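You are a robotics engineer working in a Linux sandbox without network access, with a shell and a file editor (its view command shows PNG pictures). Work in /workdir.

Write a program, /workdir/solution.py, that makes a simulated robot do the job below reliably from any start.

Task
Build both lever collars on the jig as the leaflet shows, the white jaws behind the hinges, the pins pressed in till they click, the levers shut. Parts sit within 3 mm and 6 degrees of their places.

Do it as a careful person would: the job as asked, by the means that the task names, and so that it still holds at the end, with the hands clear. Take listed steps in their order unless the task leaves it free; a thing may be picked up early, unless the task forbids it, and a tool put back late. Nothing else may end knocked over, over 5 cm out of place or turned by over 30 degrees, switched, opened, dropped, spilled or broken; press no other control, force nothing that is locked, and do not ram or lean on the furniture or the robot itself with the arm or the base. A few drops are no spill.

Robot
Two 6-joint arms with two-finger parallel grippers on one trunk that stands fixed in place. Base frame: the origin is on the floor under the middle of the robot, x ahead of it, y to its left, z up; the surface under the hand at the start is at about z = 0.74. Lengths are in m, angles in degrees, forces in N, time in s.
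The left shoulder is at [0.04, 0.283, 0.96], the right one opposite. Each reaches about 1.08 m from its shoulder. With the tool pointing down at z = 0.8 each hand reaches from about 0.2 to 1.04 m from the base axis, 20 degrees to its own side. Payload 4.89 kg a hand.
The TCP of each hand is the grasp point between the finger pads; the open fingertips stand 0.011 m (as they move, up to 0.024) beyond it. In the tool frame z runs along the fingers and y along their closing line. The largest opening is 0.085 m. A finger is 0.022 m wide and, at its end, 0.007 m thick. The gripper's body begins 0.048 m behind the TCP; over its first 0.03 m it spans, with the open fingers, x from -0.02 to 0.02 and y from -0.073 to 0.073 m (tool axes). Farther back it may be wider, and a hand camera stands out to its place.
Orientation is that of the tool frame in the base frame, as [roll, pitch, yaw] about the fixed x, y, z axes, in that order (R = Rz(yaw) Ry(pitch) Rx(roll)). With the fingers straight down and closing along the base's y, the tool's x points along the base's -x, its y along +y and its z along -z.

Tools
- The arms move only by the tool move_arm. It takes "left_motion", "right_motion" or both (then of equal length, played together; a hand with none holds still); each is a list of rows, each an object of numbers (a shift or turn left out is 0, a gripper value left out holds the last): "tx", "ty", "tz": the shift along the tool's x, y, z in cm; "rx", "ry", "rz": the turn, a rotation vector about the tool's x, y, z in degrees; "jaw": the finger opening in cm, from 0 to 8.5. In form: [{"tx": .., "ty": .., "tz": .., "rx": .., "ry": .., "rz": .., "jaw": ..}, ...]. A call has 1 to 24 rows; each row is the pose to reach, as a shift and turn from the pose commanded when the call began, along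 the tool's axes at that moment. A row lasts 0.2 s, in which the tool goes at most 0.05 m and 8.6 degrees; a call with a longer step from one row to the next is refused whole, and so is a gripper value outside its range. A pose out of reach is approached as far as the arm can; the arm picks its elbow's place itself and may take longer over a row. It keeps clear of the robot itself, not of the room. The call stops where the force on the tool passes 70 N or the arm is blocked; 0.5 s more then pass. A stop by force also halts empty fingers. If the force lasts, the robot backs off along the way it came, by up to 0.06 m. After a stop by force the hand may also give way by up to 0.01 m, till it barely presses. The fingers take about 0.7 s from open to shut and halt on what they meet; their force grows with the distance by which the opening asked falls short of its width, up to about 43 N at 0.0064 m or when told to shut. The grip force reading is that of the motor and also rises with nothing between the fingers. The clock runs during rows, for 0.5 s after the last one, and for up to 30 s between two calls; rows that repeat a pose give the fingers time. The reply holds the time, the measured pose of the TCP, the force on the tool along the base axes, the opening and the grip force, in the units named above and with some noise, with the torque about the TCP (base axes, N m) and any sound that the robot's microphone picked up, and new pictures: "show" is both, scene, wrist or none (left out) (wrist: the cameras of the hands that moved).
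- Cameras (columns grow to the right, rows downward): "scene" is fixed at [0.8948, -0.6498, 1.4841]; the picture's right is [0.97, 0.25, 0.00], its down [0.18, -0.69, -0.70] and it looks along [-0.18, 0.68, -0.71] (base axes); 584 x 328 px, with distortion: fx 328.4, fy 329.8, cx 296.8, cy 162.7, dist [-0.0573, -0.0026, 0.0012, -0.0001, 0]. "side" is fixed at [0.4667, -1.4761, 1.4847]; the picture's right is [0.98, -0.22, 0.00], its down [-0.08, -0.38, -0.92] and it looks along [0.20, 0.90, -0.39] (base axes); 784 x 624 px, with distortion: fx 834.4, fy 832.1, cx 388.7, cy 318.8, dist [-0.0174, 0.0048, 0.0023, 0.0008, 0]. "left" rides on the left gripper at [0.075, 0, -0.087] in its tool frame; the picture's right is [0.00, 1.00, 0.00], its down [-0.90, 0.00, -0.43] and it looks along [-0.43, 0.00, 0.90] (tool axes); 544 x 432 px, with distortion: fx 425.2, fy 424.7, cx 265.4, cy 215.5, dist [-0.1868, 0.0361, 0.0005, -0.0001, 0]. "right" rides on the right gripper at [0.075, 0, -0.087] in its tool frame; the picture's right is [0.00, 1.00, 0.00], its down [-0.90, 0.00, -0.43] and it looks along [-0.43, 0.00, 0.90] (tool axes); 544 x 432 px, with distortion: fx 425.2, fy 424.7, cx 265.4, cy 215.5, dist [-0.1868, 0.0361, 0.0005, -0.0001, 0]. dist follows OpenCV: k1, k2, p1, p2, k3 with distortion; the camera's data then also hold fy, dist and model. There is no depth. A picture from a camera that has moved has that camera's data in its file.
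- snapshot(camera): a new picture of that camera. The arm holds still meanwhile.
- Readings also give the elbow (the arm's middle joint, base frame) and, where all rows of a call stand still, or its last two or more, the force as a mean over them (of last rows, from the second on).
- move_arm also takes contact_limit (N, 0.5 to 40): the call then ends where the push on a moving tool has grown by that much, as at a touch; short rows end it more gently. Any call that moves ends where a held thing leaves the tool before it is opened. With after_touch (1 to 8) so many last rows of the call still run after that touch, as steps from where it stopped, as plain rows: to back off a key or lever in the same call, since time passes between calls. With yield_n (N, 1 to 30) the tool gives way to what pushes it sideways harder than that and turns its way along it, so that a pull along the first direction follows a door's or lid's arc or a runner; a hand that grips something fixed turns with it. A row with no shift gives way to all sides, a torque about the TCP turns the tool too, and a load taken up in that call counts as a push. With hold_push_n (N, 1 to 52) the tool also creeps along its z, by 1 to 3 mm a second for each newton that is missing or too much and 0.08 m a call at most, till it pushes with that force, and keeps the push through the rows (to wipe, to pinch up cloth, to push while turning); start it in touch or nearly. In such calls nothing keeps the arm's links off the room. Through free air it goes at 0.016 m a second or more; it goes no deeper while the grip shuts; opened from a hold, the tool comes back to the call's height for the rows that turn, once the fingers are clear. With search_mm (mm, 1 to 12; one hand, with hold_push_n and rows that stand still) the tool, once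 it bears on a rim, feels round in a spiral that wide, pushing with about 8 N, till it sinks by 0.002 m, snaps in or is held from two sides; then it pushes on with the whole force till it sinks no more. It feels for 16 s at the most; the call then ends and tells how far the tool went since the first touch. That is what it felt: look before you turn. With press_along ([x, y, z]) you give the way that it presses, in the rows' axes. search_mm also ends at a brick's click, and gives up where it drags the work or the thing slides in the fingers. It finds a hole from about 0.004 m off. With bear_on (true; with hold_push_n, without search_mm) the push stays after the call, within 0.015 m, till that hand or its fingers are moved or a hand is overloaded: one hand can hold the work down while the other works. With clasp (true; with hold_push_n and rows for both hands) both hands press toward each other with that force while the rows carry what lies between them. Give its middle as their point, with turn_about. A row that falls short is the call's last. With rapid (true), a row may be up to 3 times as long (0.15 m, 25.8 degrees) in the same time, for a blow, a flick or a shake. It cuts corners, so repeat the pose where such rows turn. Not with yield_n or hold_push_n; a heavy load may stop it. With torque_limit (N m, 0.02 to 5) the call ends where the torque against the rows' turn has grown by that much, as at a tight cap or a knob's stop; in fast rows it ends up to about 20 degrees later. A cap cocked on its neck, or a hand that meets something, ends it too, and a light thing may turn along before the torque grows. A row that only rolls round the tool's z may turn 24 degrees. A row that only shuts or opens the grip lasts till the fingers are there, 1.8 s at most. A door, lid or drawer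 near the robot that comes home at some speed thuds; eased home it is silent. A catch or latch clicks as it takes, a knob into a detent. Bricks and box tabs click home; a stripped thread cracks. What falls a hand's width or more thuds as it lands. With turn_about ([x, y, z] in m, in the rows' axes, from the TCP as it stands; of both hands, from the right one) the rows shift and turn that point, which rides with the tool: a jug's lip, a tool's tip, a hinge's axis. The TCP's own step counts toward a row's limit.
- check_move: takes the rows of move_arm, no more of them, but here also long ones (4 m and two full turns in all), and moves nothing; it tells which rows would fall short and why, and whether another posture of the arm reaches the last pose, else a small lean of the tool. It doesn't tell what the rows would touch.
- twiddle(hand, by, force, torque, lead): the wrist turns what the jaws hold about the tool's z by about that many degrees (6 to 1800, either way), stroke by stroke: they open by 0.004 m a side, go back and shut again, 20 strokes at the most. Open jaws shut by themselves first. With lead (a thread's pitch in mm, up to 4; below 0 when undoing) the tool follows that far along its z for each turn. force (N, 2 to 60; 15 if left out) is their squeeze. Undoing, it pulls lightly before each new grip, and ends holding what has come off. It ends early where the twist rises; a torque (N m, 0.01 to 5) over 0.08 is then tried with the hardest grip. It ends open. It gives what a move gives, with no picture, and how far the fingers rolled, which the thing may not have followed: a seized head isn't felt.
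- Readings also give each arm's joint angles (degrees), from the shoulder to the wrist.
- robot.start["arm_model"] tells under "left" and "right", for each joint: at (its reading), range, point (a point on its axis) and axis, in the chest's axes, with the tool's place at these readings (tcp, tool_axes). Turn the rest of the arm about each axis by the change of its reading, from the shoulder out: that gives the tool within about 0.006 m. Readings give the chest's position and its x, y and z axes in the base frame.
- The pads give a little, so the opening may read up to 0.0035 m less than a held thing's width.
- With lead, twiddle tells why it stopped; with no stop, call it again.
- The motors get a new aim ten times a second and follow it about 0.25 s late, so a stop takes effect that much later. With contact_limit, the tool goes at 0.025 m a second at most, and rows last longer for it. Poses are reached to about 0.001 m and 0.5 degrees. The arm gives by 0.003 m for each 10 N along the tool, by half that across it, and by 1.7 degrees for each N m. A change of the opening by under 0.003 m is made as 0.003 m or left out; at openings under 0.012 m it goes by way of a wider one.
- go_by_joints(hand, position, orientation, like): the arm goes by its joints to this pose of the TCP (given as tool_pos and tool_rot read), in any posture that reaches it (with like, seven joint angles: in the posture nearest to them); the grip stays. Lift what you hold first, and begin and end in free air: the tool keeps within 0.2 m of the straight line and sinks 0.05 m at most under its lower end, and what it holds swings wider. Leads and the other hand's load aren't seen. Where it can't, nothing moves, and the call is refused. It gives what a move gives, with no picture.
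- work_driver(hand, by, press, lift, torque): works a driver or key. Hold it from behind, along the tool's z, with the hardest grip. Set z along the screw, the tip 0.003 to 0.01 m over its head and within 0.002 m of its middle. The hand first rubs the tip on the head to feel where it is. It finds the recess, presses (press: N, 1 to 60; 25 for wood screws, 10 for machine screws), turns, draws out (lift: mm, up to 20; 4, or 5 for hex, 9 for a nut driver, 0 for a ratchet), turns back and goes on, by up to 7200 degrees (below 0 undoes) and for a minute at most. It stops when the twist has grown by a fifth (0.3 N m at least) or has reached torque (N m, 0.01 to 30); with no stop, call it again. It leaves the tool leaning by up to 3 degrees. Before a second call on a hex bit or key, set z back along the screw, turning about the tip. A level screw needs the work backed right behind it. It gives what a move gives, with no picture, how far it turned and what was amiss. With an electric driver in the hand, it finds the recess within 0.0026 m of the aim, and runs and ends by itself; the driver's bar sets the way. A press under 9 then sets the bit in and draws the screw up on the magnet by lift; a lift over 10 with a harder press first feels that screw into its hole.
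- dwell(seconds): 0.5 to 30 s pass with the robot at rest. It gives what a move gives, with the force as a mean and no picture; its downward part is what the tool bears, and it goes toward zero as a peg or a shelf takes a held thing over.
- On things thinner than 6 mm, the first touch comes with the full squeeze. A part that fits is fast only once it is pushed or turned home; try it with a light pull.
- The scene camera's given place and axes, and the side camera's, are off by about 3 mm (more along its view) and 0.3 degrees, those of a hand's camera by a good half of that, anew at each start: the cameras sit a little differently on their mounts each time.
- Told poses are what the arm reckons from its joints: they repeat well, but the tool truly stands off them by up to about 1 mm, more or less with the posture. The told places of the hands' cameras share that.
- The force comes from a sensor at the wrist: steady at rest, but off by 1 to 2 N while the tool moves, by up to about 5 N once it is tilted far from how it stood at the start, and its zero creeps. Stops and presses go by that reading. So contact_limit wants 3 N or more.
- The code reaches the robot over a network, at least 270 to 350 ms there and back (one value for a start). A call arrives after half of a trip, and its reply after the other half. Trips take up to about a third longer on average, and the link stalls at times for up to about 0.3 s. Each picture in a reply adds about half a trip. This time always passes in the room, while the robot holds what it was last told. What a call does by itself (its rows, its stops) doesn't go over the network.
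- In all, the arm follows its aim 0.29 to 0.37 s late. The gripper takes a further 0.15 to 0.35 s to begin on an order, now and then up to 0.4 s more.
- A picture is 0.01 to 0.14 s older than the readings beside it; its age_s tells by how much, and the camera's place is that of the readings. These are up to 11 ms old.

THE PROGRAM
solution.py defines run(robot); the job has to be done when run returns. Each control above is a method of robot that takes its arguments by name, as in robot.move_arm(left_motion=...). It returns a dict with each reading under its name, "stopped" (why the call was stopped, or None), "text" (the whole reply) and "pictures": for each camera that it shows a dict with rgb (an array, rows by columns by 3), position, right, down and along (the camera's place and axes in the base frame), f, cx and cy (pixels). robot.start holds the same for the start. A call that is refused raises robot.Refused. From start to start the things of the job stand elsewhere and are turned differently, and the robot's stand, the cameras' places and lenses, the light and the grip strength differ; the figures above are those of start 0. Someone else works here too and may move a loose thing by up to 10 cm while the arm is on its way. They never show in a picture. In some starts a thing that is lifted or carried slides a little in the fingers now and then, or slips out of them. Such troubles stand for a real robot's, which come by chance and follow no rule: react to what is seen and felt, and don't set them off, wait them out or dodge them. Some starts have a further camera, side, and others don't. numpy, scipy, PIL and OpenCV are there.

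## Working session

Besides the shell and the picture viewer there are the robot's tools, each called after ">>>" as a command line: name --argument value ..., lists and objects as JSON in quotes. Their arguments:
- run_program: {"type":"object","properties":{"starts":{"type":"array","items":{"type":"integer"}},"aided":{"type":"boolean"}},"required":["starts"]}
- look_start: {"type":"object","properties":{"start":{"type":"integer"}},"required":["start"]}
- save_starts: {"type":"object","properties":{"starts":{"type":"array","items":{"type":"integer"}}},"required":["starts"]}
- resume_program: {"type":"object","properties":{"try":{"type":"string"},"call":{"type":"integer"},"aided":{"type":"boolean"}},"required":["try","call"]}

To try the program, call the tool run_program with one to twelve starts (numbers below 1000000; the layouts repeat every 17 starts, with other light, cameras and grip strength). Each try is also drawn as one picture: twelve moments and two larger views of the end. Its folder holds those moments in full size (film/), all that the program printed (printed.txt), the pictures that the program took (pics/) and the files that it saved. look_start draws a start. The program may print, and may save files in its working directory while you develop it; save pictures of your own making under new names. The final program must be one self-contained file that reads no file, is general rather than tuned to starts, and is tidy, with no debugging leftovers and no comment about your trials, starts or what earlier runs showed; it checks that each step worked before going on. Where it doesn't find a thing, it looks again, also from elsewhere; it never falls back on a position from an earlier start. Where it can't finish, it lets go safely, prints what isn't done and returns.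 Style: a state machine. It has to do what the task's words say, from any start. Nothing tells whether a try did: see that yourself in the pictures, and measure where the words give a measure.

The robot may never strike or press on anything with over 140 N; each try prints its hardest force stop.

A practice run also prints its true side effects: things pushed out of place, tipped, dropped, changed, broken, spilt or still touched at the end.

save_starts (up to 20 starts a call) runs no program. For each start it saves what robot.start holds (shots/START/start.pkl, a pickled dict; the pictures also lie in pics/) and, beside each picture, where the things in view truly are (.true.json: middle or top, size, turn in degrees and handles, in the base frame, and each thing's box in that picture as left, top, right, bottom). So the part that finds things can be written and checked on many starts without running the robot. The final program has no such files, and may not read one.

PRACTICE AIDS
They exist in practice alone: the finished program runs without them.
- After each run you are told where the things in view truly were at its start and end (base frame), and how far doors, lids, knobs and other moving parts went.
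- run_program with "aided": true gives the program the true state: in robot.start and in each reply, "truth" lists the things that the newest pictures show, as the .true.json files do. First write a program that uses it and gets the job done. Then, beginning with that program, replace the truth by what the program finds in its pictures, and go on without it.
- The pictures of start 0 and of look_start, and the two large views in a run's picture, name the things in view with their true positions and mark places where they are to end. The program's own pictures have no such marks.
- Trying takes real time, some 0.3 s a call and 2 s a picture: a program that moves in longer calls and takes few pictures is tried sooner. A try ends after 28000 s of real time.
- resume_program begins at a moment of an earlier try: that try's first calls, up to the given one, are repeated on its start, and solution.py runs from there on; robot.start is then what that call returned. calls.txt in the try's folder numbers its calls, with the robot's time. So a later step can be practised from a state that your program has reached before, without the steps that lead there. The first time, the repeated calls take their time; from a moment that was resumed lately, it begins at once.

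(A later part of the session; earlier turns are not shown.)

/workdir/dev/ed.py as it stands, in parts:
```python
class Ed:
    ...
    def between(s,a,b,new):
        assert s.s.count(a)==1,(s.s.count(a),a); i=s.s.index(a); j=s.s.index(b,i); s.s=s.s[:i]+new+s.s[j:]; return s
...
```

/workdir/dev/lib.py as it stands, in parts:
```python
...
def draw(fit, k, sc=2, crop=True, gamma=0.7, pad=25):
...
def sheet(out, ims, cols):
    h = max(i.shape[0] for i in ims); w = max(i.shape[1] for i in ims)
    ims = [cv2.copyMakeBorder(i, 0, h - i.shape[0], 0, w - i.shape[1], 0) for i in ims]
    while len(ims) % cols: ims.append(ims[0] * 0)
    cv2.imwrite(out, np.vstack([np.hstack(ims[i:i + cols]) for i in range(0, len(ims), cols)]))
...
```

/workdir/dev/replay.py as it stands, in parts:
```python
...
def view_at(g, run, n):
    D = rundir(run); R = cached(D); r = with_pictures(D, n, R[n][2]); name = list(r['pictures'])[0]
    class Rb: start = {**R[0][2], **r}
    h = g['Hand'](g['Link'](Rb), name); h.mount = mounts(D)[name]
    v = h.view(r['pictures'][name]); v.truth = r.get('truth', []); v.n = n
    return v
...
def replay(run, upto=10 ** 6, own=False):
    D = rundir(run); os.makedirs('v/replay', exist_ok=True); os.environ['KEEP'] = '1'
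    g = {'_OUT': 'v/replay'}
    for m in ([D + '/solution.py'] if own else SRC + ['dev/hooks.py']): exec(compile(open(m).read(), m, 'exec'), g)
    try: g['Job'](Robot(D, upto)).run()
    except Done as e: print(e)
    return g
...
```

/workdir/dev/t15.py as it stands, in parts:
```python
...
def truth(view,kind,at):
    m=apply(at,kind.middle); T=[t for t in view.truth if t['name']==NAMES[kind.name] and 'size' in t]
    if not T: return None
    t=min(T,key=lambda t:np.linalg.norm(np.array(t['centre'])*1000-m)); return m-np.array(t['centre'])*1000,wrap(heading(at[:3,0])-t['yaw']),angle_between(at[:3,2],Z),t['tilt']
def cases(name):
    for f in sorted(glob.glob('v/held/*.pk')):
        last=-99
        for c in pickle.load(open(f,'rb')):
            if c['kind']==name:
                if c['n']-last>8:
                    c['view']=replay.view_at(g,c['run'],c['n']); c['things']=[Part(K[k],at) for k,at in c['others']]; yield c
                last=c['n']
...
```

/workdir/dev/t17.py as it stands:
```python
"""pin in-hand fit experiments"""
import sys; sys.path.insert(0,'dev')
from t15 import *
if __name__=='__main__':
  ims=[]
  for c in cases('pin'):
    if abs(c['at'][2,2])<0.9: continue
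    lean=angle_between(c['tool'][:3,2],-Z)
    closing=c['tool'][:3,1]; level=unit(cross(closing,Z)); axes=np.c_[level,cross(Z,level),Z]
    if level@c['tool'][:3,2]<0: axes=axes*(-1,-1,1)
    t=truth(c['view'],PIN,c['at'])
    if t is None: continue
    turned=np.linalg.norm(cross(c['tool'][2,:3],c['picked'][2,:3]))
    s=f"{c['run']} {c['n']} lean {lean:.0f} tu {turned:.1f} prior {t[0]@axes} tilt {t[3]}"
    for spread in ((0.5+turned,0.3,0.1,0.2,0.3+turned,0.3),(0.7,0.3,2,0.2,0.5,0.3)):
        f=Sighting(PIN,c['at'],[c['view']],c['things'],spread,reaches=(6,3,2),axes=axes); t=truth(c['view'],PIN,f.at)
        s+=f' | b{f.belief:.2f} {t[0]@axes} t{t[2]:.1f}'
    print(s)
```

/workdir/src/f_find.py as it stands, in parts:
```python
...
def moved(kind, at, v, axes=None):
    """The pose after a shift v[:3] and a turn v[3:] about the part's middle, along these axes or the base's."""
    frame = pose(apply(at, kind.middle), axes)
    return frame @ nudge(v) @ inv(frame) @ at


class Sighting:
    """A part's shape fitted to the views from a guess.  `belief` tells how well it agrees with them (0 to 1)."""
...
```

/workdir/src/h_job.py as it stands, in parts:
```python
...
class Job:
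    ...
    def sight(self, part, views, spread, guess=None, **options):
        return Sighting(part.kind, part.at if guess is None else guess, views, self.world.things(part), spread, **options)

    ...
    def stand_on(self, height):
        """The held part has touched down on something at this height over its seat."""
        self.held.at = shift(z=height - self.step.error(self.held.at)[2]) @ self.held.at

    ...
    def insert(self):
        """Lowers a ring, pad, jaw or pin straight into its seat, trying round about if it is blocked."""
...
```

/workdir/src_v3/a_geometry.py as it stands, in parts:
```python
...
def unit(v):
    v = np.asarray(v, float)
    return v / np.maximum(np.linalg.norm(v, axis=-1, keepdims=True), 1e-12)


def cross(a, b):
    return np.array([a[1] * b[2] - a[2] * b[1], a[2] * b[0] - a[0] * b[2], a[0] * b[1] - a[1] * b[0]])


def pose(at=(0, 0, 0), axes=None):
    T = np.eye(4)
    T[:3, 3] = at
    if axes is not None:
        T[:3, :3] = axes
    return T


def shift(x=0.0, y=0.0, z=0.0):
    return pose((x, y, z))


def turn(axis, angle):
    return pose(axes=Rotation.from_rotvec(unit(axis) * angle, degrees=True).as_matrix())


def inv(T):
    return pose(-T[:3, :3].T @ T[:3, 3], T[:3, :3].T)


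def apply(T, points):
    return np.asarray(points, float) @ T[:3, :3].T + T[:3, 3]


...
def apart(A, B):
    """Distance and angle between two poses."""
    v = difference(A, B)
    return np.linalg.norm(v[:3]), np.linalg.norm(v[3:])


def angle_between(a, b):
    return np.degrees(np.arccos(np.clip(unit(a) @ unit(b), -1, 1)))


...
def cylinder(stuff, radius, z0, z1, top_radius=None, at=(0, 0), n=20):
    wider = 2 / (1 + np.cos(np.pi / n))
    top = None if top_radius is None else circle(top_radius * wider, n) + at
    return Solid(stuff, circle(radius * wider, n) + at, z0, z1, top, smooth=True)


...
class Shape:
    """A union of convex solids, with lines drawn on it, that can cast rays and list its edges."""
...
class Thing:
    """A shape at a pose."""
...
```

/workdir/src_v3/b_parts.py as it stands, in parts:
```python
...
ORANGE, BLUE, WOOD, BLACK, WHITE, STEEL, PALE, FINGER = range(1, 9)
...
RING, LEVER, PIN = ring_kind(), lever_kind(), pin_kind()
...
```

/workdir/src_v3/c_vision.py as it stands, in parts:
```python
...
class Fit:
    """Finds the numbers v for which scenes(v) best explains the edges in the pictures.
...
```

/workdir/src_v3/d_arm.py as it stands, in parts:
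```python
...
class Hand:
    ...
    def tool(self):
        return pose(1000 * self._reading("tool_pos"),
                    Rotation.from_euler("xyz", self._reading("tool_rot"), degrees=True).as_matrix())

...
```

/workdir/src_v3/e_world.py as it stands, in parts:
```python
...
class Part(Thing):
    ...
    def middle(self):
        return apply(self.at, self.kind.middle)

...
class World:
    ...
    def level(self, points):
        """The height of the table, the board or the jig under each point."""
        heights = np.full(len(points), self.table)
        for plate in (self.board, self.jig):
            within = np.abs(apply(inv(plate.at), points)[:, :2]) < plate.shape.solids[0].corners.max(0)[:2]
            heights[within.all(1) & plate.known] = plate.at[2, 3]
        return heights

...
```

```bash
cd /workdir && python dev/t17.py
```

```text
015_start35 315 lean 0 tu 0.0 prior [-0.2 -1.  -0.1] tilt 1 | b0.47 [ 0.6 -0.8 -0.1] t0.2 | b0.48 [-0.3 -0.7  1.2] t0.4
015_start35 339 lean 0 tu 0.0 prior [-0.4  0.7 -0.3] tilt 1 | b0.54 [ 0.4  0.6 -0.2] t0.2 | b0.51 [-0.1  0.6  0.6] t0.3
015_start38 331 lean 0 tu 0.0 prior [ 0.2 -0.3  0.1] tilt 1 | b0.52 [-0.3 -0.5  0.2] t0.2 | b0.51 [ 0.2 -0.5  1.1] t0.1
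015_start38 354 lean 46 tu 1.0 prior [-0.2  0.5 -0.1] tilt 1 | b0.57 [-0.7  0.5 -0.1] t0.3 | b0.56 [-0.8  0.6  0.1] t0.2
015_start44 366 lean 0 tu 0.0 prior [0.6 0.7 0.9] tilt 0 | b0.55 [1.2 0.6 0.9] t0.4 | b0.58 [0.2 0.6 2.3] t0.4
015_start44 388 lean 62 tu 1.0 prior [-0.2 -0.6  0.9] tilt 2 | b0.33 [-2.9 -0.7  0.7] t0.1 | b0.35 [-1.8 -0.7  0.6] t0.3
015_start47 375 lean 0 tu 0.0 prior [ 0.7  0.1 -0.3] tilt 0 | b0.60 [ 1.2  0.2 -0.3] t0.3 | b0.66 [0.6 0.2 0.5] t0.2
015_start47 397 lean 0 tu 0.0 prior [0.5 0.8 0.5] tilt 1 | b0.44 [0.7 0.3 0.5] t0.2 | b0.49 [0.2 0.3 1.6] t0.2
016_start53 336 lean 0 tu 0.0 prior [-0.6 -0.4  0.2] tilt 0 | b0.59 [-0.  -0.3  0.2] t0.2 | b0.59 [-0.5 -0.3  0.9] t0.1
016_start53 357 lean 1 tu 0.0 prior [-0.3 -0.4  0.3] tilt 1 | b0.44 [-0.  -0.1  0.3] t0.1 | b0.42 [-0.6 -0.1  1.1] t0.2
016_start56 353 lean 0 tu 0.0 prior [0.7 0.3 1. ] tilt 1 | b0.50 [0.6 0.3 1. ] t0.2 | b0.48 [0.9 0.3 1.4] t0.2
016_start56 374 lean 0 tu 0.0 prior [-0.3 -0.7  0.9] tilt 0 | b0.40 [-0.2 -0.8  0.9] t0.1 | b0.39 [-0.4 -0.8  1.2] t0.2
016_start57 324 lean 0 tu 0.0 prior [0.4 0.3 0.4] tilt 1 | b0.61 [-0.1  0.2  0.4] t0.5 | b0.63 [0.6 0.3 1.4] t0.3
016_start57 350 lean 62 tu 1.0 prior [-0.3  1.8  0. ] tilt 4 | b0.30 [-1.3  0.8  0.1] t0.3 | b0.30 [-0.6  0.8  0.4] t0.2
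016_start59 334 lean 0 tu 0.0 prior [ 0.3  0.8 -1.1] tilt 0 | b0.58 [ 0.7  0.6 -1.1] t0.1 | b0.60 [ 0.2  0.6 -0.4] t0.0
016_start59 356 lean 0 tu 0.0 prior [0.  0.5 0.1] tilt 0 | b0.50 [0.6 0.3 0.1] t0.1 | b0.49 [0.2 0.3 0.8] t0.3
016_start60 338 lean 0 tu 0.0 prior [-0.1  0.3  0.2] tilt 0 | b0.56 [0.6 0.3 0.2] t0.5 | b0.60 [-0.1  0.4  1.3] t0.2
016_start60 379 lean 62 tu 1.0 prior [ 0.9 -0.7 -0. ] tilt 5 | b0.27 [-0.7 -0.4 -0.1] t0.4 | b0.28 [ 0.8 -0.3 -0.6] t0.3
016_start62 329 lean 0 tu 0.0 prior [-0.2  0.3  0.1] tilt 1 | b0.53 [ 0.4 -0.2  0.2] t0.3 | b0.55 [-0.3 -0.1  1.4] t0.2
016_start63 340 lean 1 tu 0.0 prior [-1.1 -0.1  1.3] tilt 0 | b0.52 [-0.6 -0.5  1.3] t0.1 | b0.52 [-1.2 -0.5  2.2] t0.1
016_start63 364 lean 38 tu 1.0 prior [ 0.4 -0.7  0.1] tilt 1 | b0.61 [ 1.3 -0.8  0.1] t1.8 | b0.72 [ 1.  -0.7 -4.1] t0.1
016_start65 444 lean 0 tu 0.0 prior [ 0.8 -0.  -0.5] tilt 0 | b0.57 [ 0.7  0.2 -0.4] t0.1 | b0.57 [ 0.7  0.2 -0.3] t0.2
016_start65 467 lean 0 tu 0.0 prior [-1.5 -0.  -0.6] tilt 2 | b0.42 [-1.6  0.5 -0.6] t0.4 | b0.42 [-1.5  0.5 -0.6] t0.4
016_start66 375 lean 0 tu 0.0 prior [0.1 0.4 0.6] tilt 1 | b0.60 [-0.4  0.3  0.7] t0.3 | b0.59 [0.  0.3 1.3] t0.2
016_start66 424 lean 46 tu 1.0 prior [-0.3  0.3  0.5] tilt 2 | b0.28 [-1.7 -0.1  0.5] t0.9 | b0.29 [-0.8 -0.2  0.3] t0.6
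016_start67 399 lean 62 tu 1.0 prior [ 0.1 -0.2  0.9] tilt 1 | b0.32 [ 0.6 -0.4  0.9] t0.3 | b0.31 [ 0.3 -0.4  0.8] t0.3
016_start67 438 lean 46 tu 1.0 prior [-0.  -0.2  0.3] tilt 0 | b0.34 [-2.4 -0.3  0.2] t1.4 | b0.30 [-0.1 -0.3 -0.6] t0.3
019_start72 341 lean 0 tu 0.0 prior [-0.3 -0.   0.2] tilt 1 | b0.61 [ 0.4 -0.1  0.2] t0.3 | b0.61 [-0.2 -0.1  1. ] t0.5
019_start72 370 lean 54 tu 1.0 prior [0.5 1.  0.9] tilt 4 | b0.23 [-2.3  0.4  0.8] t0.4 | b0.24 [0.5 0.4 0.5] t0.3
019_start72 391 lean 55 tu 1.0 prior [-2.1  0.5  0.5] tilt 3 | b0.36 [-2.4  0.4  0.5] t0.5 | b0.35 [-2.3  0.4  0.6] t0.2
019_start75 426 lean 0 tu 0.0 prior [1.1 0.1 0.9] tilt 0 | b0.54 [0.6 0.1 0.9] t0.3 | b0.56 [1.2 0.1 1.8] t0.1
019_start75 472 lean 54 tu 1.0 prior [-0.3  0.3  1.1] tilt 0 | b0.30 [-3.1  0.3  1. ] t0.8 | b0.28 [-1.4  0.3  0.9] t0.3
019_start77 328 lean 0 tu 0.0 prior [-0.5  0.1  1.4] tilt 1 | b0.53 [-1.   0.1  1.4] t0.4 | b0.58 [-0.5  0.1  0.7] t0.4
019_start77 371 lean 46 tu 1.0 prior [-1.8 -0.9  1.3] tilt 1 | b0.34 [-4.1 -0.7  1.3] t0.7 | b0.36 [-1.8 -0.7 -0.2] t0.2
019_start77 391 lean 47 tu 1.0 prior [-3.9 -0.2  1.3] tilt 1 | b0.22 [-7.2 -0.2  1.3] t0.2 | b0.29 [-4.3 -0.2  0.1] t0.3
019_start77 450 lean 46 tu 1.0 prior [-1.5 -0.3  1. ] tilt 1 | b0.32 [-3.7 -0.4  0.9] t0.9 | b0.33 [-1.5 -0.4 -0.4] t0.2
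019_start77 470 lean 46 tu 1.0 prior [-4.3 -0.   1.2] tilt 1 | b0.31 [-4.2 -0.   1.2] t0.8 | b0.28 [-4.1 -0.   0.2] t0.4
019_start79 327 lean 0 tu 0.0 prior [-0.7 -0.5  0.7] tilt 0 | b0.56 [-0.2 -0.8  0.7] t0.5 | b0.57 [-0.6 -0.8  1.3] t0.4
```

```bash
cd /workdir && cat > dev/t18.py <<'EOF'
import sys; sys.path.insert(0,'dev')
from t15 import *
ims=[]
for c in cases('pin'):
    if (c['run'],c['n']) not in (('019_start77',371),('019_start75',472),('016_start67',438),('015_start44',388),('019_start72',370),('015_start38',354)): continue
    closing=c['tool'][:3,1]; level=unit(cross(closing,Z)); axes=np.c_[level,cross(Z,level),Z]
    t=truth(c['view'],PIN,c['at'])
    at=pose(-t[0])@c['at']
    f=Sighting(PIN,at,[c['view']],c['things'],(0.01,)*6,reaches=(4,),axes=axes)
    im=draw(f.fit,0,sc=4,pad=30,gamma=0.8); cv2.putText(im,f"{c['run']} {c['n']}",(5,20),0,0.6,(0,255,255),2); ims.append(im)
sheet('v/a.png',ims,3)
EOF
python dev/t18.py
```

```text
(no output)
```

View /workdir/v/a.png

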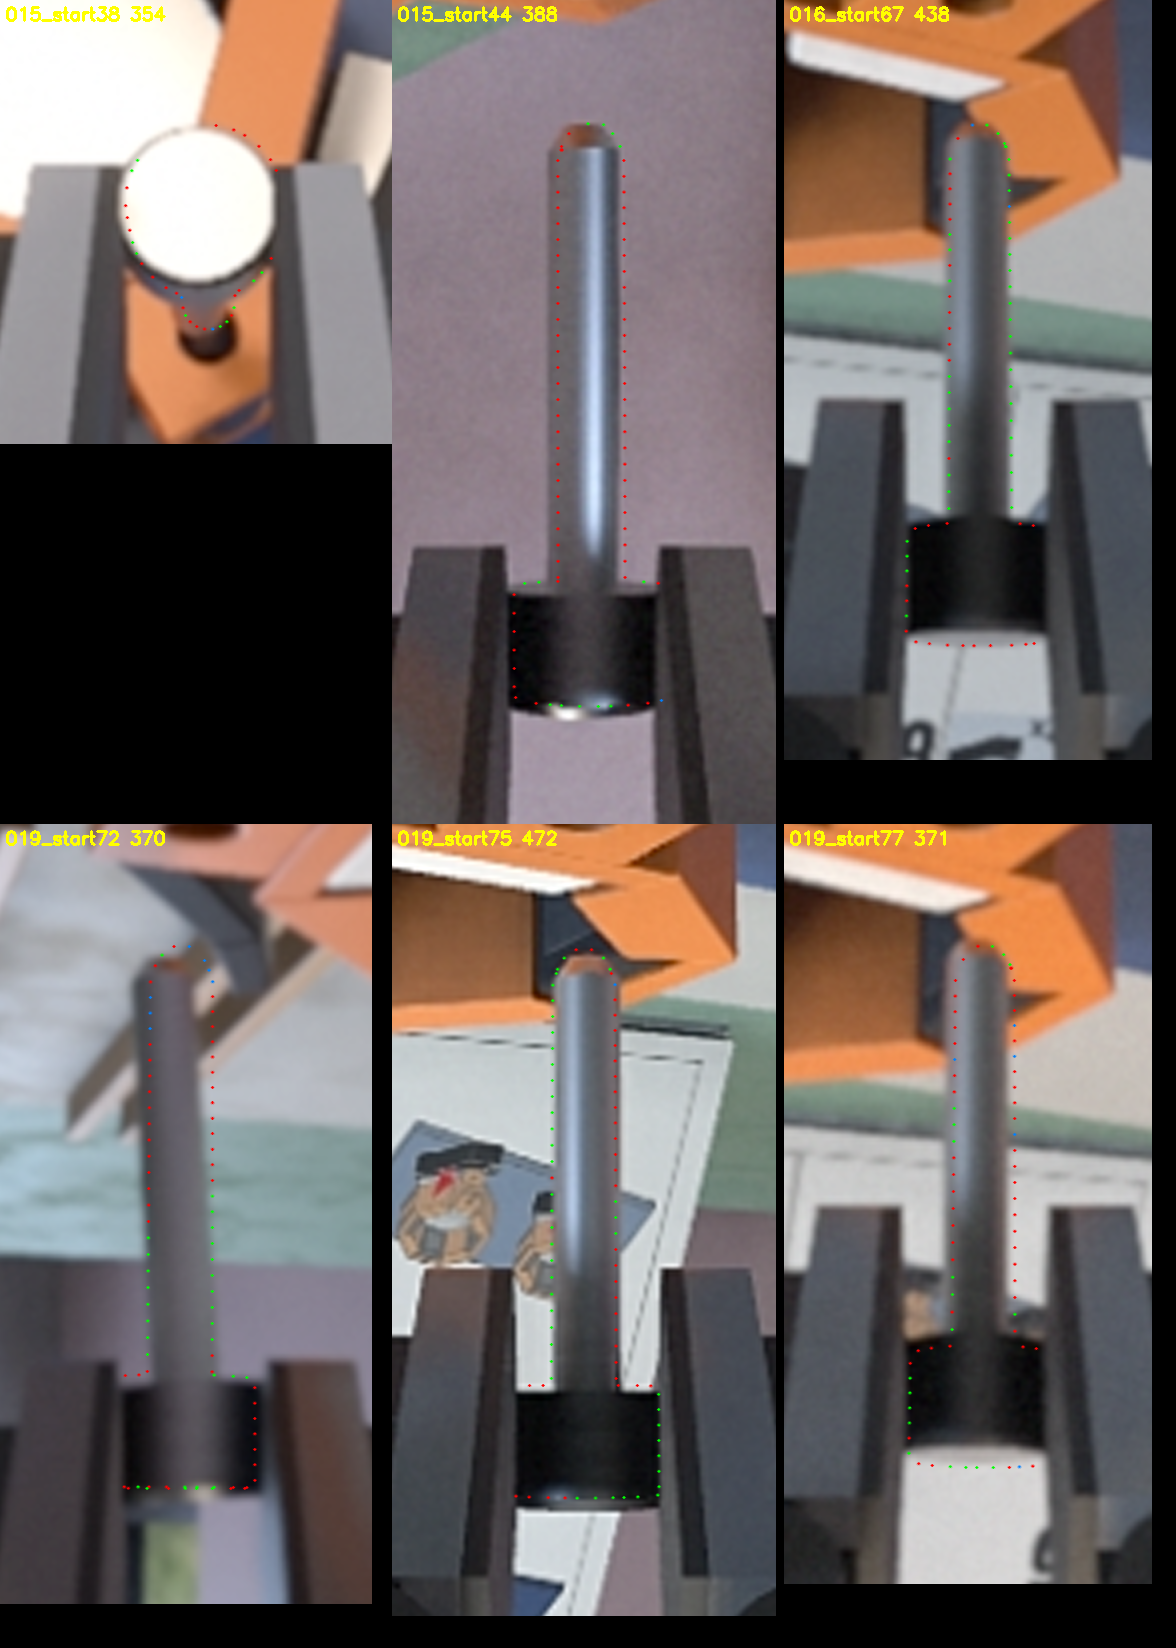

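```bash
cd /workdir && cat > dev/t19.py <<'EOF'
import sys; sys.path.insert(0,'dev')
from t15 import *
np.set_printoptions(precision=2)
def shape(v):
    radius,head,point,taper,neck,top,bottom=np.array((2.9,5.9,1.6,2.0,35.5,44,0))+v
    return Shape([cylinder(STEEL, point, bottom, taper, radius), cylinder(STEEL, radius, taper, neck), cylinder(STEEL, head, neck, top)])
C=[]
for c in cases('pin'):
    if abs(c['at'][2,2])<0.9 or c['n'] in (391,470) and '019' in c['run']: continue
    t=truth(c['view'],PIN,c['at'])
    if t is None: continue
    c['true']=pose(-t[0])@c['at']; c['lean']=angle_between(c['tool'][:3,2],-Z)
    closing=c['tool'][:3,1]; level=unit(cross(closing,Z)); c['axes']=np.c_[level,cross(Z,level),Z]
    C.append(c)
ims=[]
for c in C:
    if c['lean']<30: continue
    def scenes(v): return [(c['view'],c['view'].at,[Thing(shape(v[:7]),moved(PIN,c['true'],v[7:],c['axes']))],c['view'].hiding)]
    f=Fit(scenes,(0.5,0.5,0.5,0.5,1,1,1,0.05,0.8,0.05,3,0.05,0.01),(5,3,2))
    print(c['run'],c['n'],round(c['lean']),f'{f.score:.2f}',np.array((2.9,5.9,1.6,2.0,35.5,44,0))+f.v[:7],f.v[[8,10]])
    im=draw(f,0,sc=3,pad=12,gamma=0.8); ims.append(im)
sheet('v/a.png',ims,len(ims))
EOF
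python dev/t19.py
```

```text
015_start38 354 46 0.74 [ 3.15  5.68  1.6   1.96 35.87 43.17  0.  ] [-0.81 -1.  ]
015_start44 388 62 0.93 [ 2.74  5.92  1.58  1.93 36.31 44.17  0.1 ] [-0.62  0.14]
016_start57 350 62 0.73 [ 2.37  6.14  1.63  1.98 36.36 44.42  0.19] [ 0.49 -1.68]
016_start60 379 62 0.83 [ 2.25  5.97  1.57  1.8  36.52 43.3  -0.41] [0.01 1.55]
016_start63 364 38 0.75 [ 2.9   5.92  1.6   2.   35.44 44.54  0.  ] [ 0.12 -1.73]
016_start66 424 46 0.79 [ 2.65  5.69  1.26  2.38 35.85 43.99 -0.53] [-0.15 -1.63]
016_start67 399 62 0.82 [ 2.05  6.    1.85  1.27 35.99 44.81 -0.8 ] [ 0.07 -0.86]
016_start67 438 46 0.88 [ 2.66  5.55  1.63  1.63 35.   42.96 -0.05] [-0.26 -0.15]
019_start72 370 54 0.79 [ 2.6   5.7   1.31  2.28 36.08 44.12  0.85] [-0.34 -3.51]
019_start74 374 62 0.84 [ 2.68  5.74  1.67  1.7  35.85 44.59  0.02] [ 0.44 -2.08]
019_start75 472 54 0.86 [ 2.67  5.75  1.56  1.96 35.94 44.15  0.5 ] [0.29 0.13]
019_start77 371 46 0.71 [ 2.63  5.59  1.81  1.48 34.55 42.46 -0.41] [-0.7 -0.1]
019_start77 450 46 0.88 [ 2.62  6.    1.76  1.39 34.43 42.29 -0.35] [-0.38 -0.35]
```

View /workdir/v/a.png

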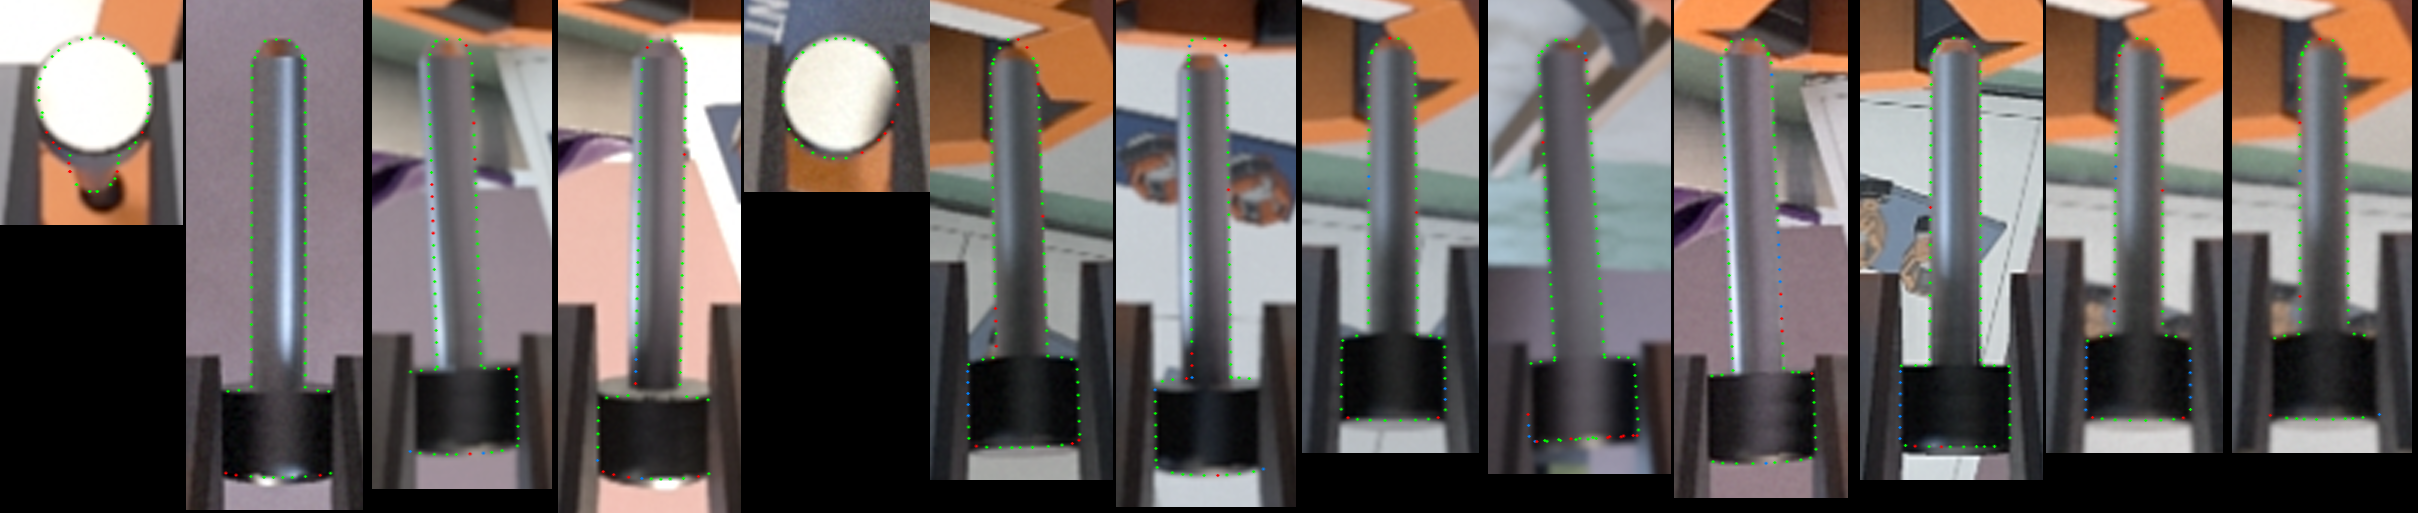

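```bash
cd /workdir && cat > dev/t17.py <<'EOF'
"""pin in-hand fit experiments"""
import sys; sys.path.insert(0,'dev')
from t15 import *
ims=[]
if __name__=='__main__':
  for c in cases('pin'):
    if abs(c['at'][2,2])<0.9 or c['n'] in (391,470) and '019' in c['run']: continue
    lean=angle_between(c['tool'][:3,2],-Z)
    if lean<30: continue
    closing=c['tool'][:3,1]; level=unit(cross(closing,Z)); axes=np.c_[level,cross(Z,level),Z]
    if level@c['tool'][:3,2]<0: axes=axes*(-1,-1,1)
    t=truth(c['view'],PIN,c['at'])
    if t is None: continue
    s=f"{c['run']} {c['n']} lean {lean:.0f} prior {t[0]@axes} tilt {t[3]}"
    head=pose(apply(c['at'],(0,0,40)),axes)
    for starts,reaches in (((0,),(10,6,3,2)),((0,-3,3),(6,3,2))):
        F=[Sighting(PIN,head@turn(X,a)@inv(head)@c['at'],[c['view']],c['things'],(0.4,0.6,2,3,0.3,0.05),reaches=reaches,axes=axes) for a in starts]
        f=max(F,key=lambda s:s.belief); t=truth(c['view'],PIN,f.at)
        s+=f' | b{f.belief:.2f} e{f.edges:.2f} {t[0]@axes} t{t[2]:.1f}'
    print(s); ims.append(draw(f.fit,0,sc=3,pad=12,gamma=0.8))
  sheet('v/a.png',ims,len(ims))
EOF
python dev/t17.py; cat v/held/log
```

```text
015_start38 354 lean 46 prior [-0.2  0.5 -0.1] tilt 1 | b0.62 e0.70 [-0.7  0.7 -0.2] t0.8 | b0.61 e0.70 [-0.7  0.7 -0.1] t0.9
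015_start44 388 lean 62 prior [-0.2 -0.6  0.9] tilt 2 | b0.28 e0.71 [-0.4 -0.7  0.8] t0.3 | b0.30 e0.66 [-0.3 -0.8  0.8] t0.3
016_start57 350 lean 62 prior [-0.3  1.8  0. ] tilt 4 | b0.36 e0.61 [-0.5  0.6  0.3] t1.7 | b0.34 e0.59 [-0.4  1.3  0.5] t3.4
016_start60 379 lean 62 prior [ 0.9 -0.7 -0. ] tilt 5 | b0.28 e0.52 [ 0.9 -0.3 -0.5] t1.9 | b0.29 e0.54 [ 1.  -0.3 -0.6] t1.8
016_start63 364 lean 38 prior [ 0.4 -0.7  0.1] tilt 1 | b0.57 e0.57 [ 0.7 -0.8 -3.1] t0.1 | b0.62 e0.62 [ 0.8 -0.8 -3.6] t0.1
016_start66 424 lean 46 prior [-0.3  0.3  0.5] tilt 2 | b0.33 e0.71 [-0.3 -0.2  0.5] t1.5 | b0.32 e0.69 [-0.3 -0.2  0.5] t1.6
016_start67 399 lean 62 prior [ 0.1 -0.2  0.9] tilt 1 | b0.36 e0.75 [ 0.  -0.4  0.7] t1.1 | b0.36 e0.75 [-0.  -0.4  0.7] t1.1
016_start67 438 lean 46 prior [-0.  -0.2  0.3] tilt 0 | b0.31 e0.75 [-0.1 -0.3 -0.5] t0.2 | b0.31 e0.75 [-0.1 -0.3 -0.5] t0.2
019_start72 370 lean 54 prior [0.5 1.  0.9] tilt 4 | b0.50 e0.71 [ 0.5 -0.3  0.6] t3.5 | b0.50 e0.71 [ 0.5 -0.3  0.6] t3.5
019_start74 374 lean 62 prior [0.7 1.1 0.7] tilt 2 | b0.45 e0.63 [0.6 0.6 0.6] t1.3 | b0.50 e0.72 [0.5 0.3 0.6] t2.3
019_start75 472 lean 54 prior [-0.3  0.3  1.1] tilt 0 | b0.28 e0.65 [-0.7  0.3  0.9] t0.3 | b0.28 e0.64 [-0.7  0.3  0.9] t0.3
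019_start77 371 lean 46 prior [-1.8 -0.9  1.3] tilt 1 | b0.34 e0.68 [-1.8 -0.7 -0.3] t0.1 | b0.35 e0.69 [-1.8 -0.7 -0.2] t0.1
019_start77 450 lean 46 prior [-1.5 -0.3  1. ] tilt 1 | b0.31 e0.68 [-1.5 -0.4 -0.8] t0.1 | b0.34 e0.74 [-1.5 -0.4 -0.3] t0.1
both collars are built
019_start77 21 8
019_start79 Done('diverged at 379')
019_start79 14 9
both collars are built
019_start72 16 8
both collars are built
019_start75 17 17
both collars are built
019_start74 15 10
both collars are built
019_start83 16 8
```

View /workdir/v/a.png

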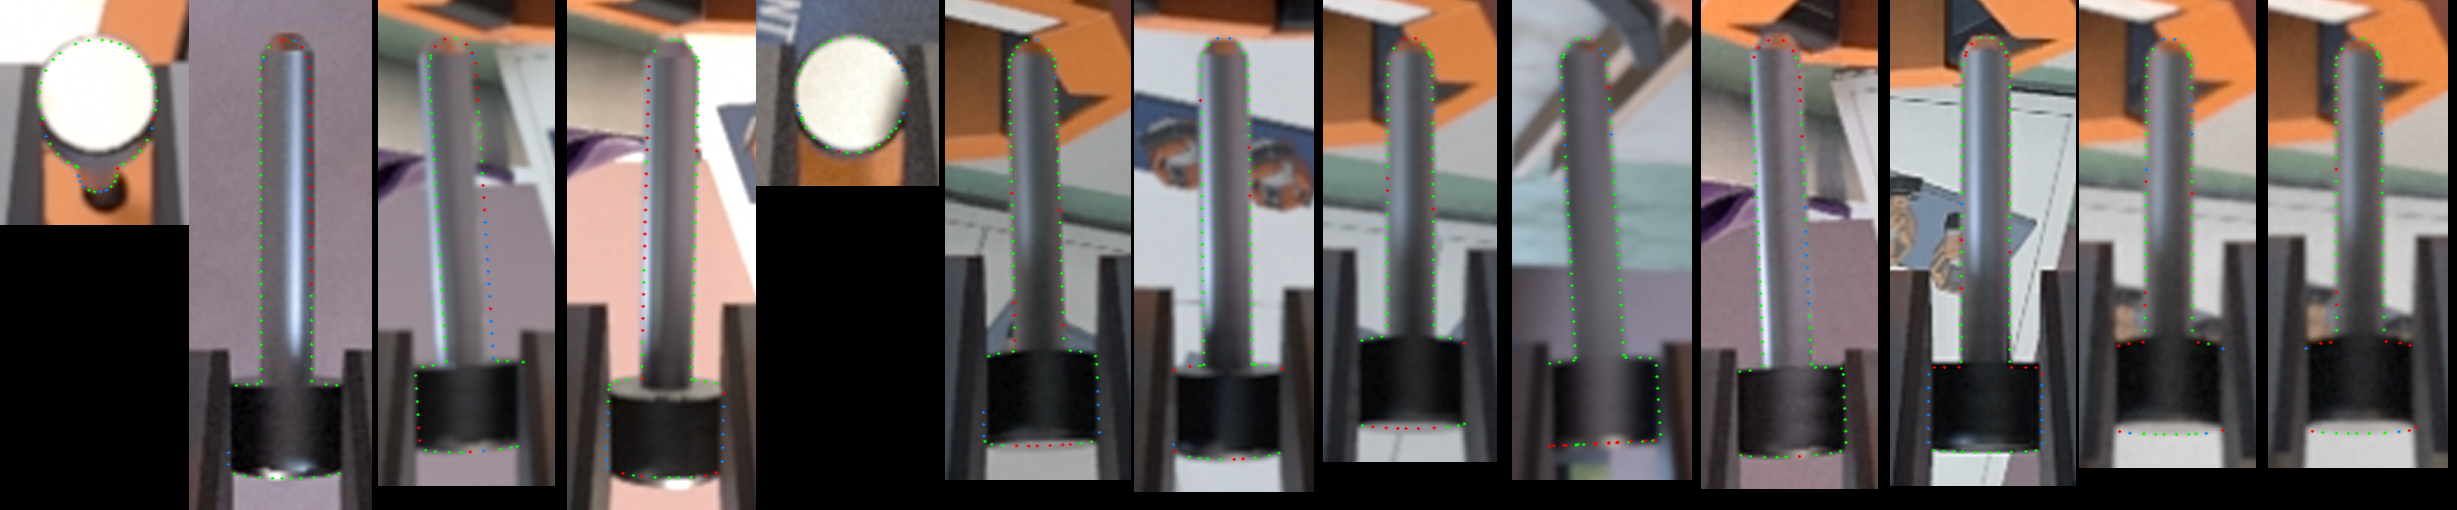

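```bash
cd /workdir && python3 - <<'EOF'
import sys
sys.path.insert(0,'/workdir/dev')
from ed import Ed
with Ed('h') as e:
    e.between('''        level = unit(cross(self.hand.tool[:3, 1], Z))
        turned =''','''    def stand_on(''','''        level = unit(cross(self.hand.tool[:3, 1], Z))
        turned = np.linalg.norm(cross(self.hand.tool[2, :3], self.picked_at[2, :3]))

        def fit(spread, slide=0.0, reaches=(6, 3, 2)):
            return self.sight(part, [view], spread, shift(z=-slide) @ part.at, reaches=reaches,
                              axes=np.c_[level, cross(Z, level), Z])

        if part.kind is PIN:    # reflections blur its width, and so its distance; its height is felt
            best = fit((0.4, 0.3 + 0.3 * turned, 2, 0.2 + 3 * turned, 0.3, 0.3), reaches=(10, 6, 3, 2))
            best.at = shift(z=part.middle[2] - apply(best.at, PIN.middle)[2]) @ best.at
        elif part.kind is LEVER:
            firm = fit((0.5 + turned, 0.3, 0.6, 0.2, 0.3 + turned, 1))
            slid = fit((2.5 + turned, 0.3, 0.8, 0.2, 2.3 + turned, 1), reaches=(14, 9, 6, 3, 2))
            best = slid if slid.belief > firm.belief and apart(slid.at, part.at)[0] > 2 else firm
        else:
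            best = max((fit((0.5 + turned, 0.3, 2, 0.2, 0.3 + turned, 0.3), slide) for slide in (0, 3.5, 7)),
                       key=lambda s: s.belief - 0.008 * apart(s.at, part.at)[0])
        if best.belief > 0.22:
            part.at = best.at

''')
EOF
sed -n '/def refresh_held/,/def let_go/p' src/h_job.py; cat dev/ed.py | head -30; grep -h -A1 "> approach" runs/019_*/log.txt runs/016_*/log.txt | grep "sight pin" | grep "tilt 8" | cut -c1-120
```

```text
    def refresh_held(self, view):
        """Measures where the held part sits in the fingers, in which it may have slid."""
        part = self.held
        level = unit(cross(self.hand.tool[:3, 1], Z))
        turned = np.linalg.norm(cross(self.hand.tool[2, :3], self.picked_at[2, :3]))

        def fit(spread, slide=0.0, reaches=(6, 3, 2)):
            return self.sight(part, [view], spread, shift(z=-slide) @ part.at, reaches=reaches,
                              axes=np.c_[level, cross(Z, level), Z])

        if part.kind is PIN:    # reflections blur its width, and so its distance; its height is felt
            best = fit((0.4, 0.3 + 0.3 * turned, 2, 0.2 + 3 * turned, 0.3, 0.3), reaches=(10, 6, 3, 2))
            best.at = shift(z=part.middle[2] - apply(best.at, PIN.middle)[2]) @ best.at
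        elif part.kind is LEVER:
            firm = fit((0.5 + turned, 0.3, 0.6, 0.2, 0.3 + turned, 1))
            slid = fit((2.5 + turned, 0.3, 0.8, 0.2, 2.3 + turned, 1), reaches=(14, 9, 6, 3, 2))
            best = slid if slid.belief > firm.belief and apart(slid.at, part.at)[0] > 2 else firm
        else:
            best = max((fit((0.5 + turned, 0.3, 2, 0.2, 0.3 + turned, 0.3), slide) for slide in (0, 3.5, 7)),
                       key=lambda s: s.belief - 0.008 * apart(s.at, part.at)[0])
        if best.belief > 0.22:
            part.at = best.at

    def stand_on(self, height):
        """The held part has touched down on something at this height over its seat."""
        self.held.at = shift(z=height - self.step.error(self.held.at)[2]) @ self.held.at

    def let_go(self):
class Ed:
    def __init__(s,p): s.p='/workdir/'+(p if '/' in p else __import__('glob').glob(f'/workdir/src/{p}_*.py')[0][9:]); s.s=open(s.p).read()
    def rep(s,a,b):
        assert s.s.count(a)==1,(s.s.count(a),a); s.s=s.s.replace(a,b); return s
    def between(s,a,b,new):
        assert s.s.count(a)==1,(s.s.count(a),a); i=s.s.index(a); j=s.s.index(b,i); s.s=s.s[:i]+new+s.s[j:]; return s
    def __enter__(s): return s
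    def __exit__(s,t,*a):
        if t is None: open(s.p,'w').write(s.s)
[357]     sight pin b0.39 e0.39 c1.00 n67 d[-0.6  0.7  0.   2.8] T:[ 0.7 -0.9  0.6] yaw -117.5 tilt 84/84
[361]     sight pin b0.54 e0.54 c1.00 n68 d[-1.4 -1.4 -0.  -0.5] T:[-1.1 -1.3  0.3] yaw 116.7 tilt 84/84
[443]     sight pin b0.50 e0.66 c0.87 n68 d[ 0.2 -0.1 -0.1 -0.4] T:[ 0.6  0.2 -0.5] yaw -118.5 tilt 84/84
[460]     sight pin b0.47 e0.47 c1.00 n64 d[-1.5 -1.4 -0.  -3.2] T:[-0.  -1.   0.2] yaw -120.5 tilt 84/84
[342]     sight pin b0.59 e0.59 c1.00 n61 d[-0.3 -0.  -0.  -0.8] T:[-0.5 -0.3 -0.4] yaw 117.3 tilt 84/84
[359]     sight pin b0.37 e0.37 c1.00 n61 d[-0.2 -2.4 -0.  -5. ] T:[ 1.1 -1.6  0.1] yaw 113.1 tilt 84/84
[438]     sight pin b0.37 e0.37 c1.00 n62 d[-0.3 -2.7 -0.  -4.7] T:[ 0.7 -1.4 -0.3] yaw 112.2 tilt 84/84
[343]     sight pin b0.68 e0.68 c1.00 n62 d[-0.   0.3 -0.1 -0.3] T:[-1.5  0.  -0.6] yaw 139.3 tilt 84/84
[362]     sight pin b0.70 e0.70 c1.00 n64 d[-0.  0. -0. -0.] T:[-1.4  0.2 -0.2] yaw -101.7 tilt 84/84
[379]     sight pin b0.53 e0.53 c1.00 n64 d[-1.4  1.   0.  -0.3] T:[-2.   0.8 -0.3] yaw -98.6 tilt 84/84
[350]     sight pin b0.65 e0.65 c1.00 n72 d[ 0.4  0.   0.  -0.4] T:[-0.3 -0.  -0.1] yaw -117.6 tilt 84/84
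[373]     sight pin b0.36 e0.36 c1.00 n62 d[ 2.1 -1.2  0.  -3.2] T:[1.1 0.2 0.1] yaw -121.4 tilt 84/84
[337]     sight pin b0.42 e0.42 c1.00 n61 d[-2.   0.8  0.  -2.6] T:[-0.8  1.4 -0.1] yaw -120.8 tilt 84/84
[364]     sight pin b0.64 e0.64 c1.00 n64 d[ 0.5  0.3  0.  -0.1] T:[0.1 0.9 0.1] yaw -101.7 tilt 84/84
[380]     sight pin b0.43 e0.43 c1.00 n62 d[-1.1  0.6  0.   1.8] T:[-1.4  1.6 -0.3] yaw -94.5 tilt 84/84
[420]     sight pin b0.70 e0.70 c1.00 n54 d[ 0.4 -0.1 -0.   0.1] T:[-0.1  0.6  0.3] yaw -117.5 tilt 84/84
[438]     sight pin b0.36 e0.36 c1.00 n62 d[ 0.8 -3.  -0.  -5. ] T:[ 1.1  0.  -0.4] yaw -121.6 tilt 84/84
[461]     sight pin b0.48 e0.48 c1.00 n66 d[ 1.3  1.2 -0.   0.2] T:[1.7 2.  0.8] yaw 122.4 tilt 84/84
[341]     sight pin b0.55 e0.55 c1.00 n66 d[-1.1 -1.3 -0.  -0.2] T:[-1.1 -1.  -0.3] yaw 117.8 tilt 84/84
[458]     sight pin b0.52 e0.64 c0.90 n69 d[0.1 0.4 0.  0.4] T:[ 0.1 -0.1 -0.2] yaw -117.9 tilt 84/84
[475]     sight pin b0.52 e0.52 c1.00 n63 d[-1.8 -0.8 -0.  -1.1] T:[-0.9 -1.2 -0.1] yaw -117.8 tilt 84/84
[352]     sight pin b0.59 e0.59 c1.00 n61 d[ 0.4 -0.3 -0.1  0.2] T:[-0.2 -0.2  0.1] yaw 117.5 tilt 84/84
[345]     sight pin b0.69 e0.69 c1.00 n61 d[ 0.3  0.1 -0.   0.1] T:[-0.4 -0.1 -0.2] yaw 139.6 tilt 84/84
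[364]     sight pin b0.68 e0.69 c1.00 n59 d[ 0.4  0.1 -0.1 -0. ] T:[ 0.3  0.8 -0.2] yaw 117.3 tilt 84/84
[381]     sight pin b0.35 e0.35 c1.00 n63 d[ 0.6 -3.1 -0.  -5.3] T:[ 0.7 -1.1 -0.5] yaw 112.5 tilt 84/84
[355]     sight pin b0.68 e0.70 c0.98 n47 d[ 0.  -0.4 -0.   0.3] T:[0.4 1.3 0.9] yaw -93.9 tilt 84/84
[392]     sight pin b0.65 e0.65 c1.00 n71 d[ 0.1  0.2 -0.1 -0.5] T:[-0.   0.1 -0.2] yaw -117.8 tilt 84/84
[415]     sight pin b0.42 e0.42 c1.00 n64 d[ 1.7 -1.   0.  -3.3] T:[0.8 0.1 0.5] yaw -120.3 tilt 84/84
[371]     sight pin b0.37 e0.38 c1.00 n56 d[1.1 1.  0.  4.3] T:[-0.1 -1.2 -0.3] yaw 55.8 tilt 84/84
[390]     sight pin b0.44 e0.44 c1.00 n59 d[-2.1  0.9  0.  -2.8] T:[-1.   0.7 -0. ] yaw -120.0 tilt 84/84
[413]     sight pin b0.59 e0.59 c1.00 n70 d[ 1.9 -0.6 -0.   0. ] T:[ 1.3 -0.4  0.2] yaw -90.5 tilt 84/84
[429]     sight pin b0.54 e0.54 c1.00 n62 d[ 1.2 -0.9  0.  -0.2] T:[-0.1  0.3 -0.2] yaw -91.0 tilt 84/84
```

```bash
cd /workdir && grep -A1 "> approach" runs/019_*/log.txt runs/016_*/log.txt | grep "sight pin" | grep "tilt 8" | awk '{print $1, $4}' | tr '\n' ' '; grep -n "def view_at" -A25 dev/replay.py; grep -n "def laid" -A12 src/b_parts.py; python - <<'EOF'
import sys; sys.path.insert(0,'dev')
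from t15 import *
v=replay.view_at(g,'019_start77',359)
print([t for t in v.truth if t['name']=='hinge pin'])
EOF
```

```text
runs/019_start72/log.txt-[357] b0.39 runs/019_start74/log.txt-[361] b0.54 runs/019_start75/log.txt-[443] b0.50 runs/019_start75/log.txt-[460] b0.47 runs/019_start77/log.txt-[342] b0.59 runs/019_start77/log.txt-[359] b0.37 runs/019_start77/log.txt-[438] b0.37 runs/019_start79/log.txt-[343] b0.68 runs/019_start79/log.txt-[362] b0.70 runs/019_start79/log.txt-[379] b0.53 runs/019_start83/log.txt-[350] b0.65 runs/019_start83/log.txt-[373] b0.36 runs/019_start84/log.txt-[337] b0.42 runs/019_start84/log.txt-[364] b0.64 runs/019_start84/log.txt-[380] b0.43 runs/019_start84/log.txt-[420] b0.70 runs/019_start84/log.txt-[438] b0.36 runs/019_start84/log.txt-[461] b0.48 runs/016_start57/log.txt-[341] b0.55 runs/016_start58/log.txt-[458] b0.52 runs/016_start58/log.txt-[475] b0.52 runs/016_start60/log.txt-[352] b0.59 runs/016_start62/log.txt-[345] b0.69 runs/016_start62/log.txt-[364] b0.68 runs/016_start62/log.txt-[381] b0.35 runs/016_start63/log.txt-[355] b0.68 runs/016_start66/log.txt-[392] b0.65 runs/016_start66/log.txt-[415] b0.42 runs/016_start67/log.txt-[371] b0.37 runs/016_start67/log.txt-[390] b0.44 runs/016_start67/log.txt-[413] b0.59 runs/016_start67/log.txt-[429] b0.54 28:def view_at(g, run, n):
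29-    D = rundir(run); R = cached(D); r = with_pictures(D, n, R[n][2]); name = list(r['pictures'])[0]
30-    class Rb: start = {**R[0][2], **r}
31-    h = g['Hand'](g['Link'](Rb), name); h.mount = mounts(D)[name]
32-    v = h.view(r['pictures'][name]); v.truth = r.get('truth', []); v.n = n
33-    return v
34-class Robot:
35-    class Refused(Exception): pass
36-    def __init__(self, D, upto):
37-        self.D, self.R, self.n, self.upto = D, replies(D), 0, upto
38-        self.start = with_pictures(D, 0, self.R[0][2])
39-    def move_arm(self, **a):
40-        self.n += 1
41-        if self.n >= len(self.R) or self.n > self.upto: raise Done('end')
42-        c, b, r = self.R[self.n]
43-        if set(a) != set(b): raise Done(f'diverged at {self.n}')
44-        return with_pictures(self.D, self.n, r)
45-def replay(run, upto=10 ** 6, own=False):
46-    D = rundir(run); os.makedirs('v/replay', exist_ok=True); os.environ['KEEP'] = '1'
47-    g = {'_OUT': 'v/replay'}
48-    for m in ([D + '/solution.py'] if own else SRC + ['dev/hooks.py']): exec(compile(open(m).read(), m, 'exec'), g)
49-    try: g['Job'](Robot(D, upto)).run()
50-    except Done as e: print(e)
51-    return g
52-if __name__ == '__main__':
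53-    g = replay(sys.argv[1], int(sys.argv[2]) if len(sys.argv) > 2 else 10 ** 6)
187:    def laid(self, at, down, level=0.0):
188-        """The pose nearest to `at` in which the part rests on that level with `down` downward."""
189-        now = unit(at[:3, :3] @ down)
190-        axis = cross(now, -Z) if abs(now[2]) < 1 - 1e-9 else X
191-        middle = apply(at, self.middle)
192-        at = pose(middle) @ turn(axis, angle_between(now, -Z)) @ pose(-middle) @ at
193-        return shift(z=level - apply(at, self.shape.corners)[:, 2].min()) @ at
194-
195-
196-def flat(angle):
197-    """The level direction at that heading."""
198-    return turn(Z, angle)[:3, 0]
199-
[{'name': 'hinge pin', 'centre': [0.86, -0.2, 0.757], 'size': [0.012, 0.012, 0.044], 'yaw': 33.0, 'tilt': 84, 'foot_top_z': [0.747, 0.766]}, {'name': 'hinge pin', 'centre': [0.689, -0.005, 0.789], 'size': [0.012, 0.012, 0.044], 'yaw': 165.0, 'tilt': 0, 'foot_top_z': [0.767, 0.811]}]
```

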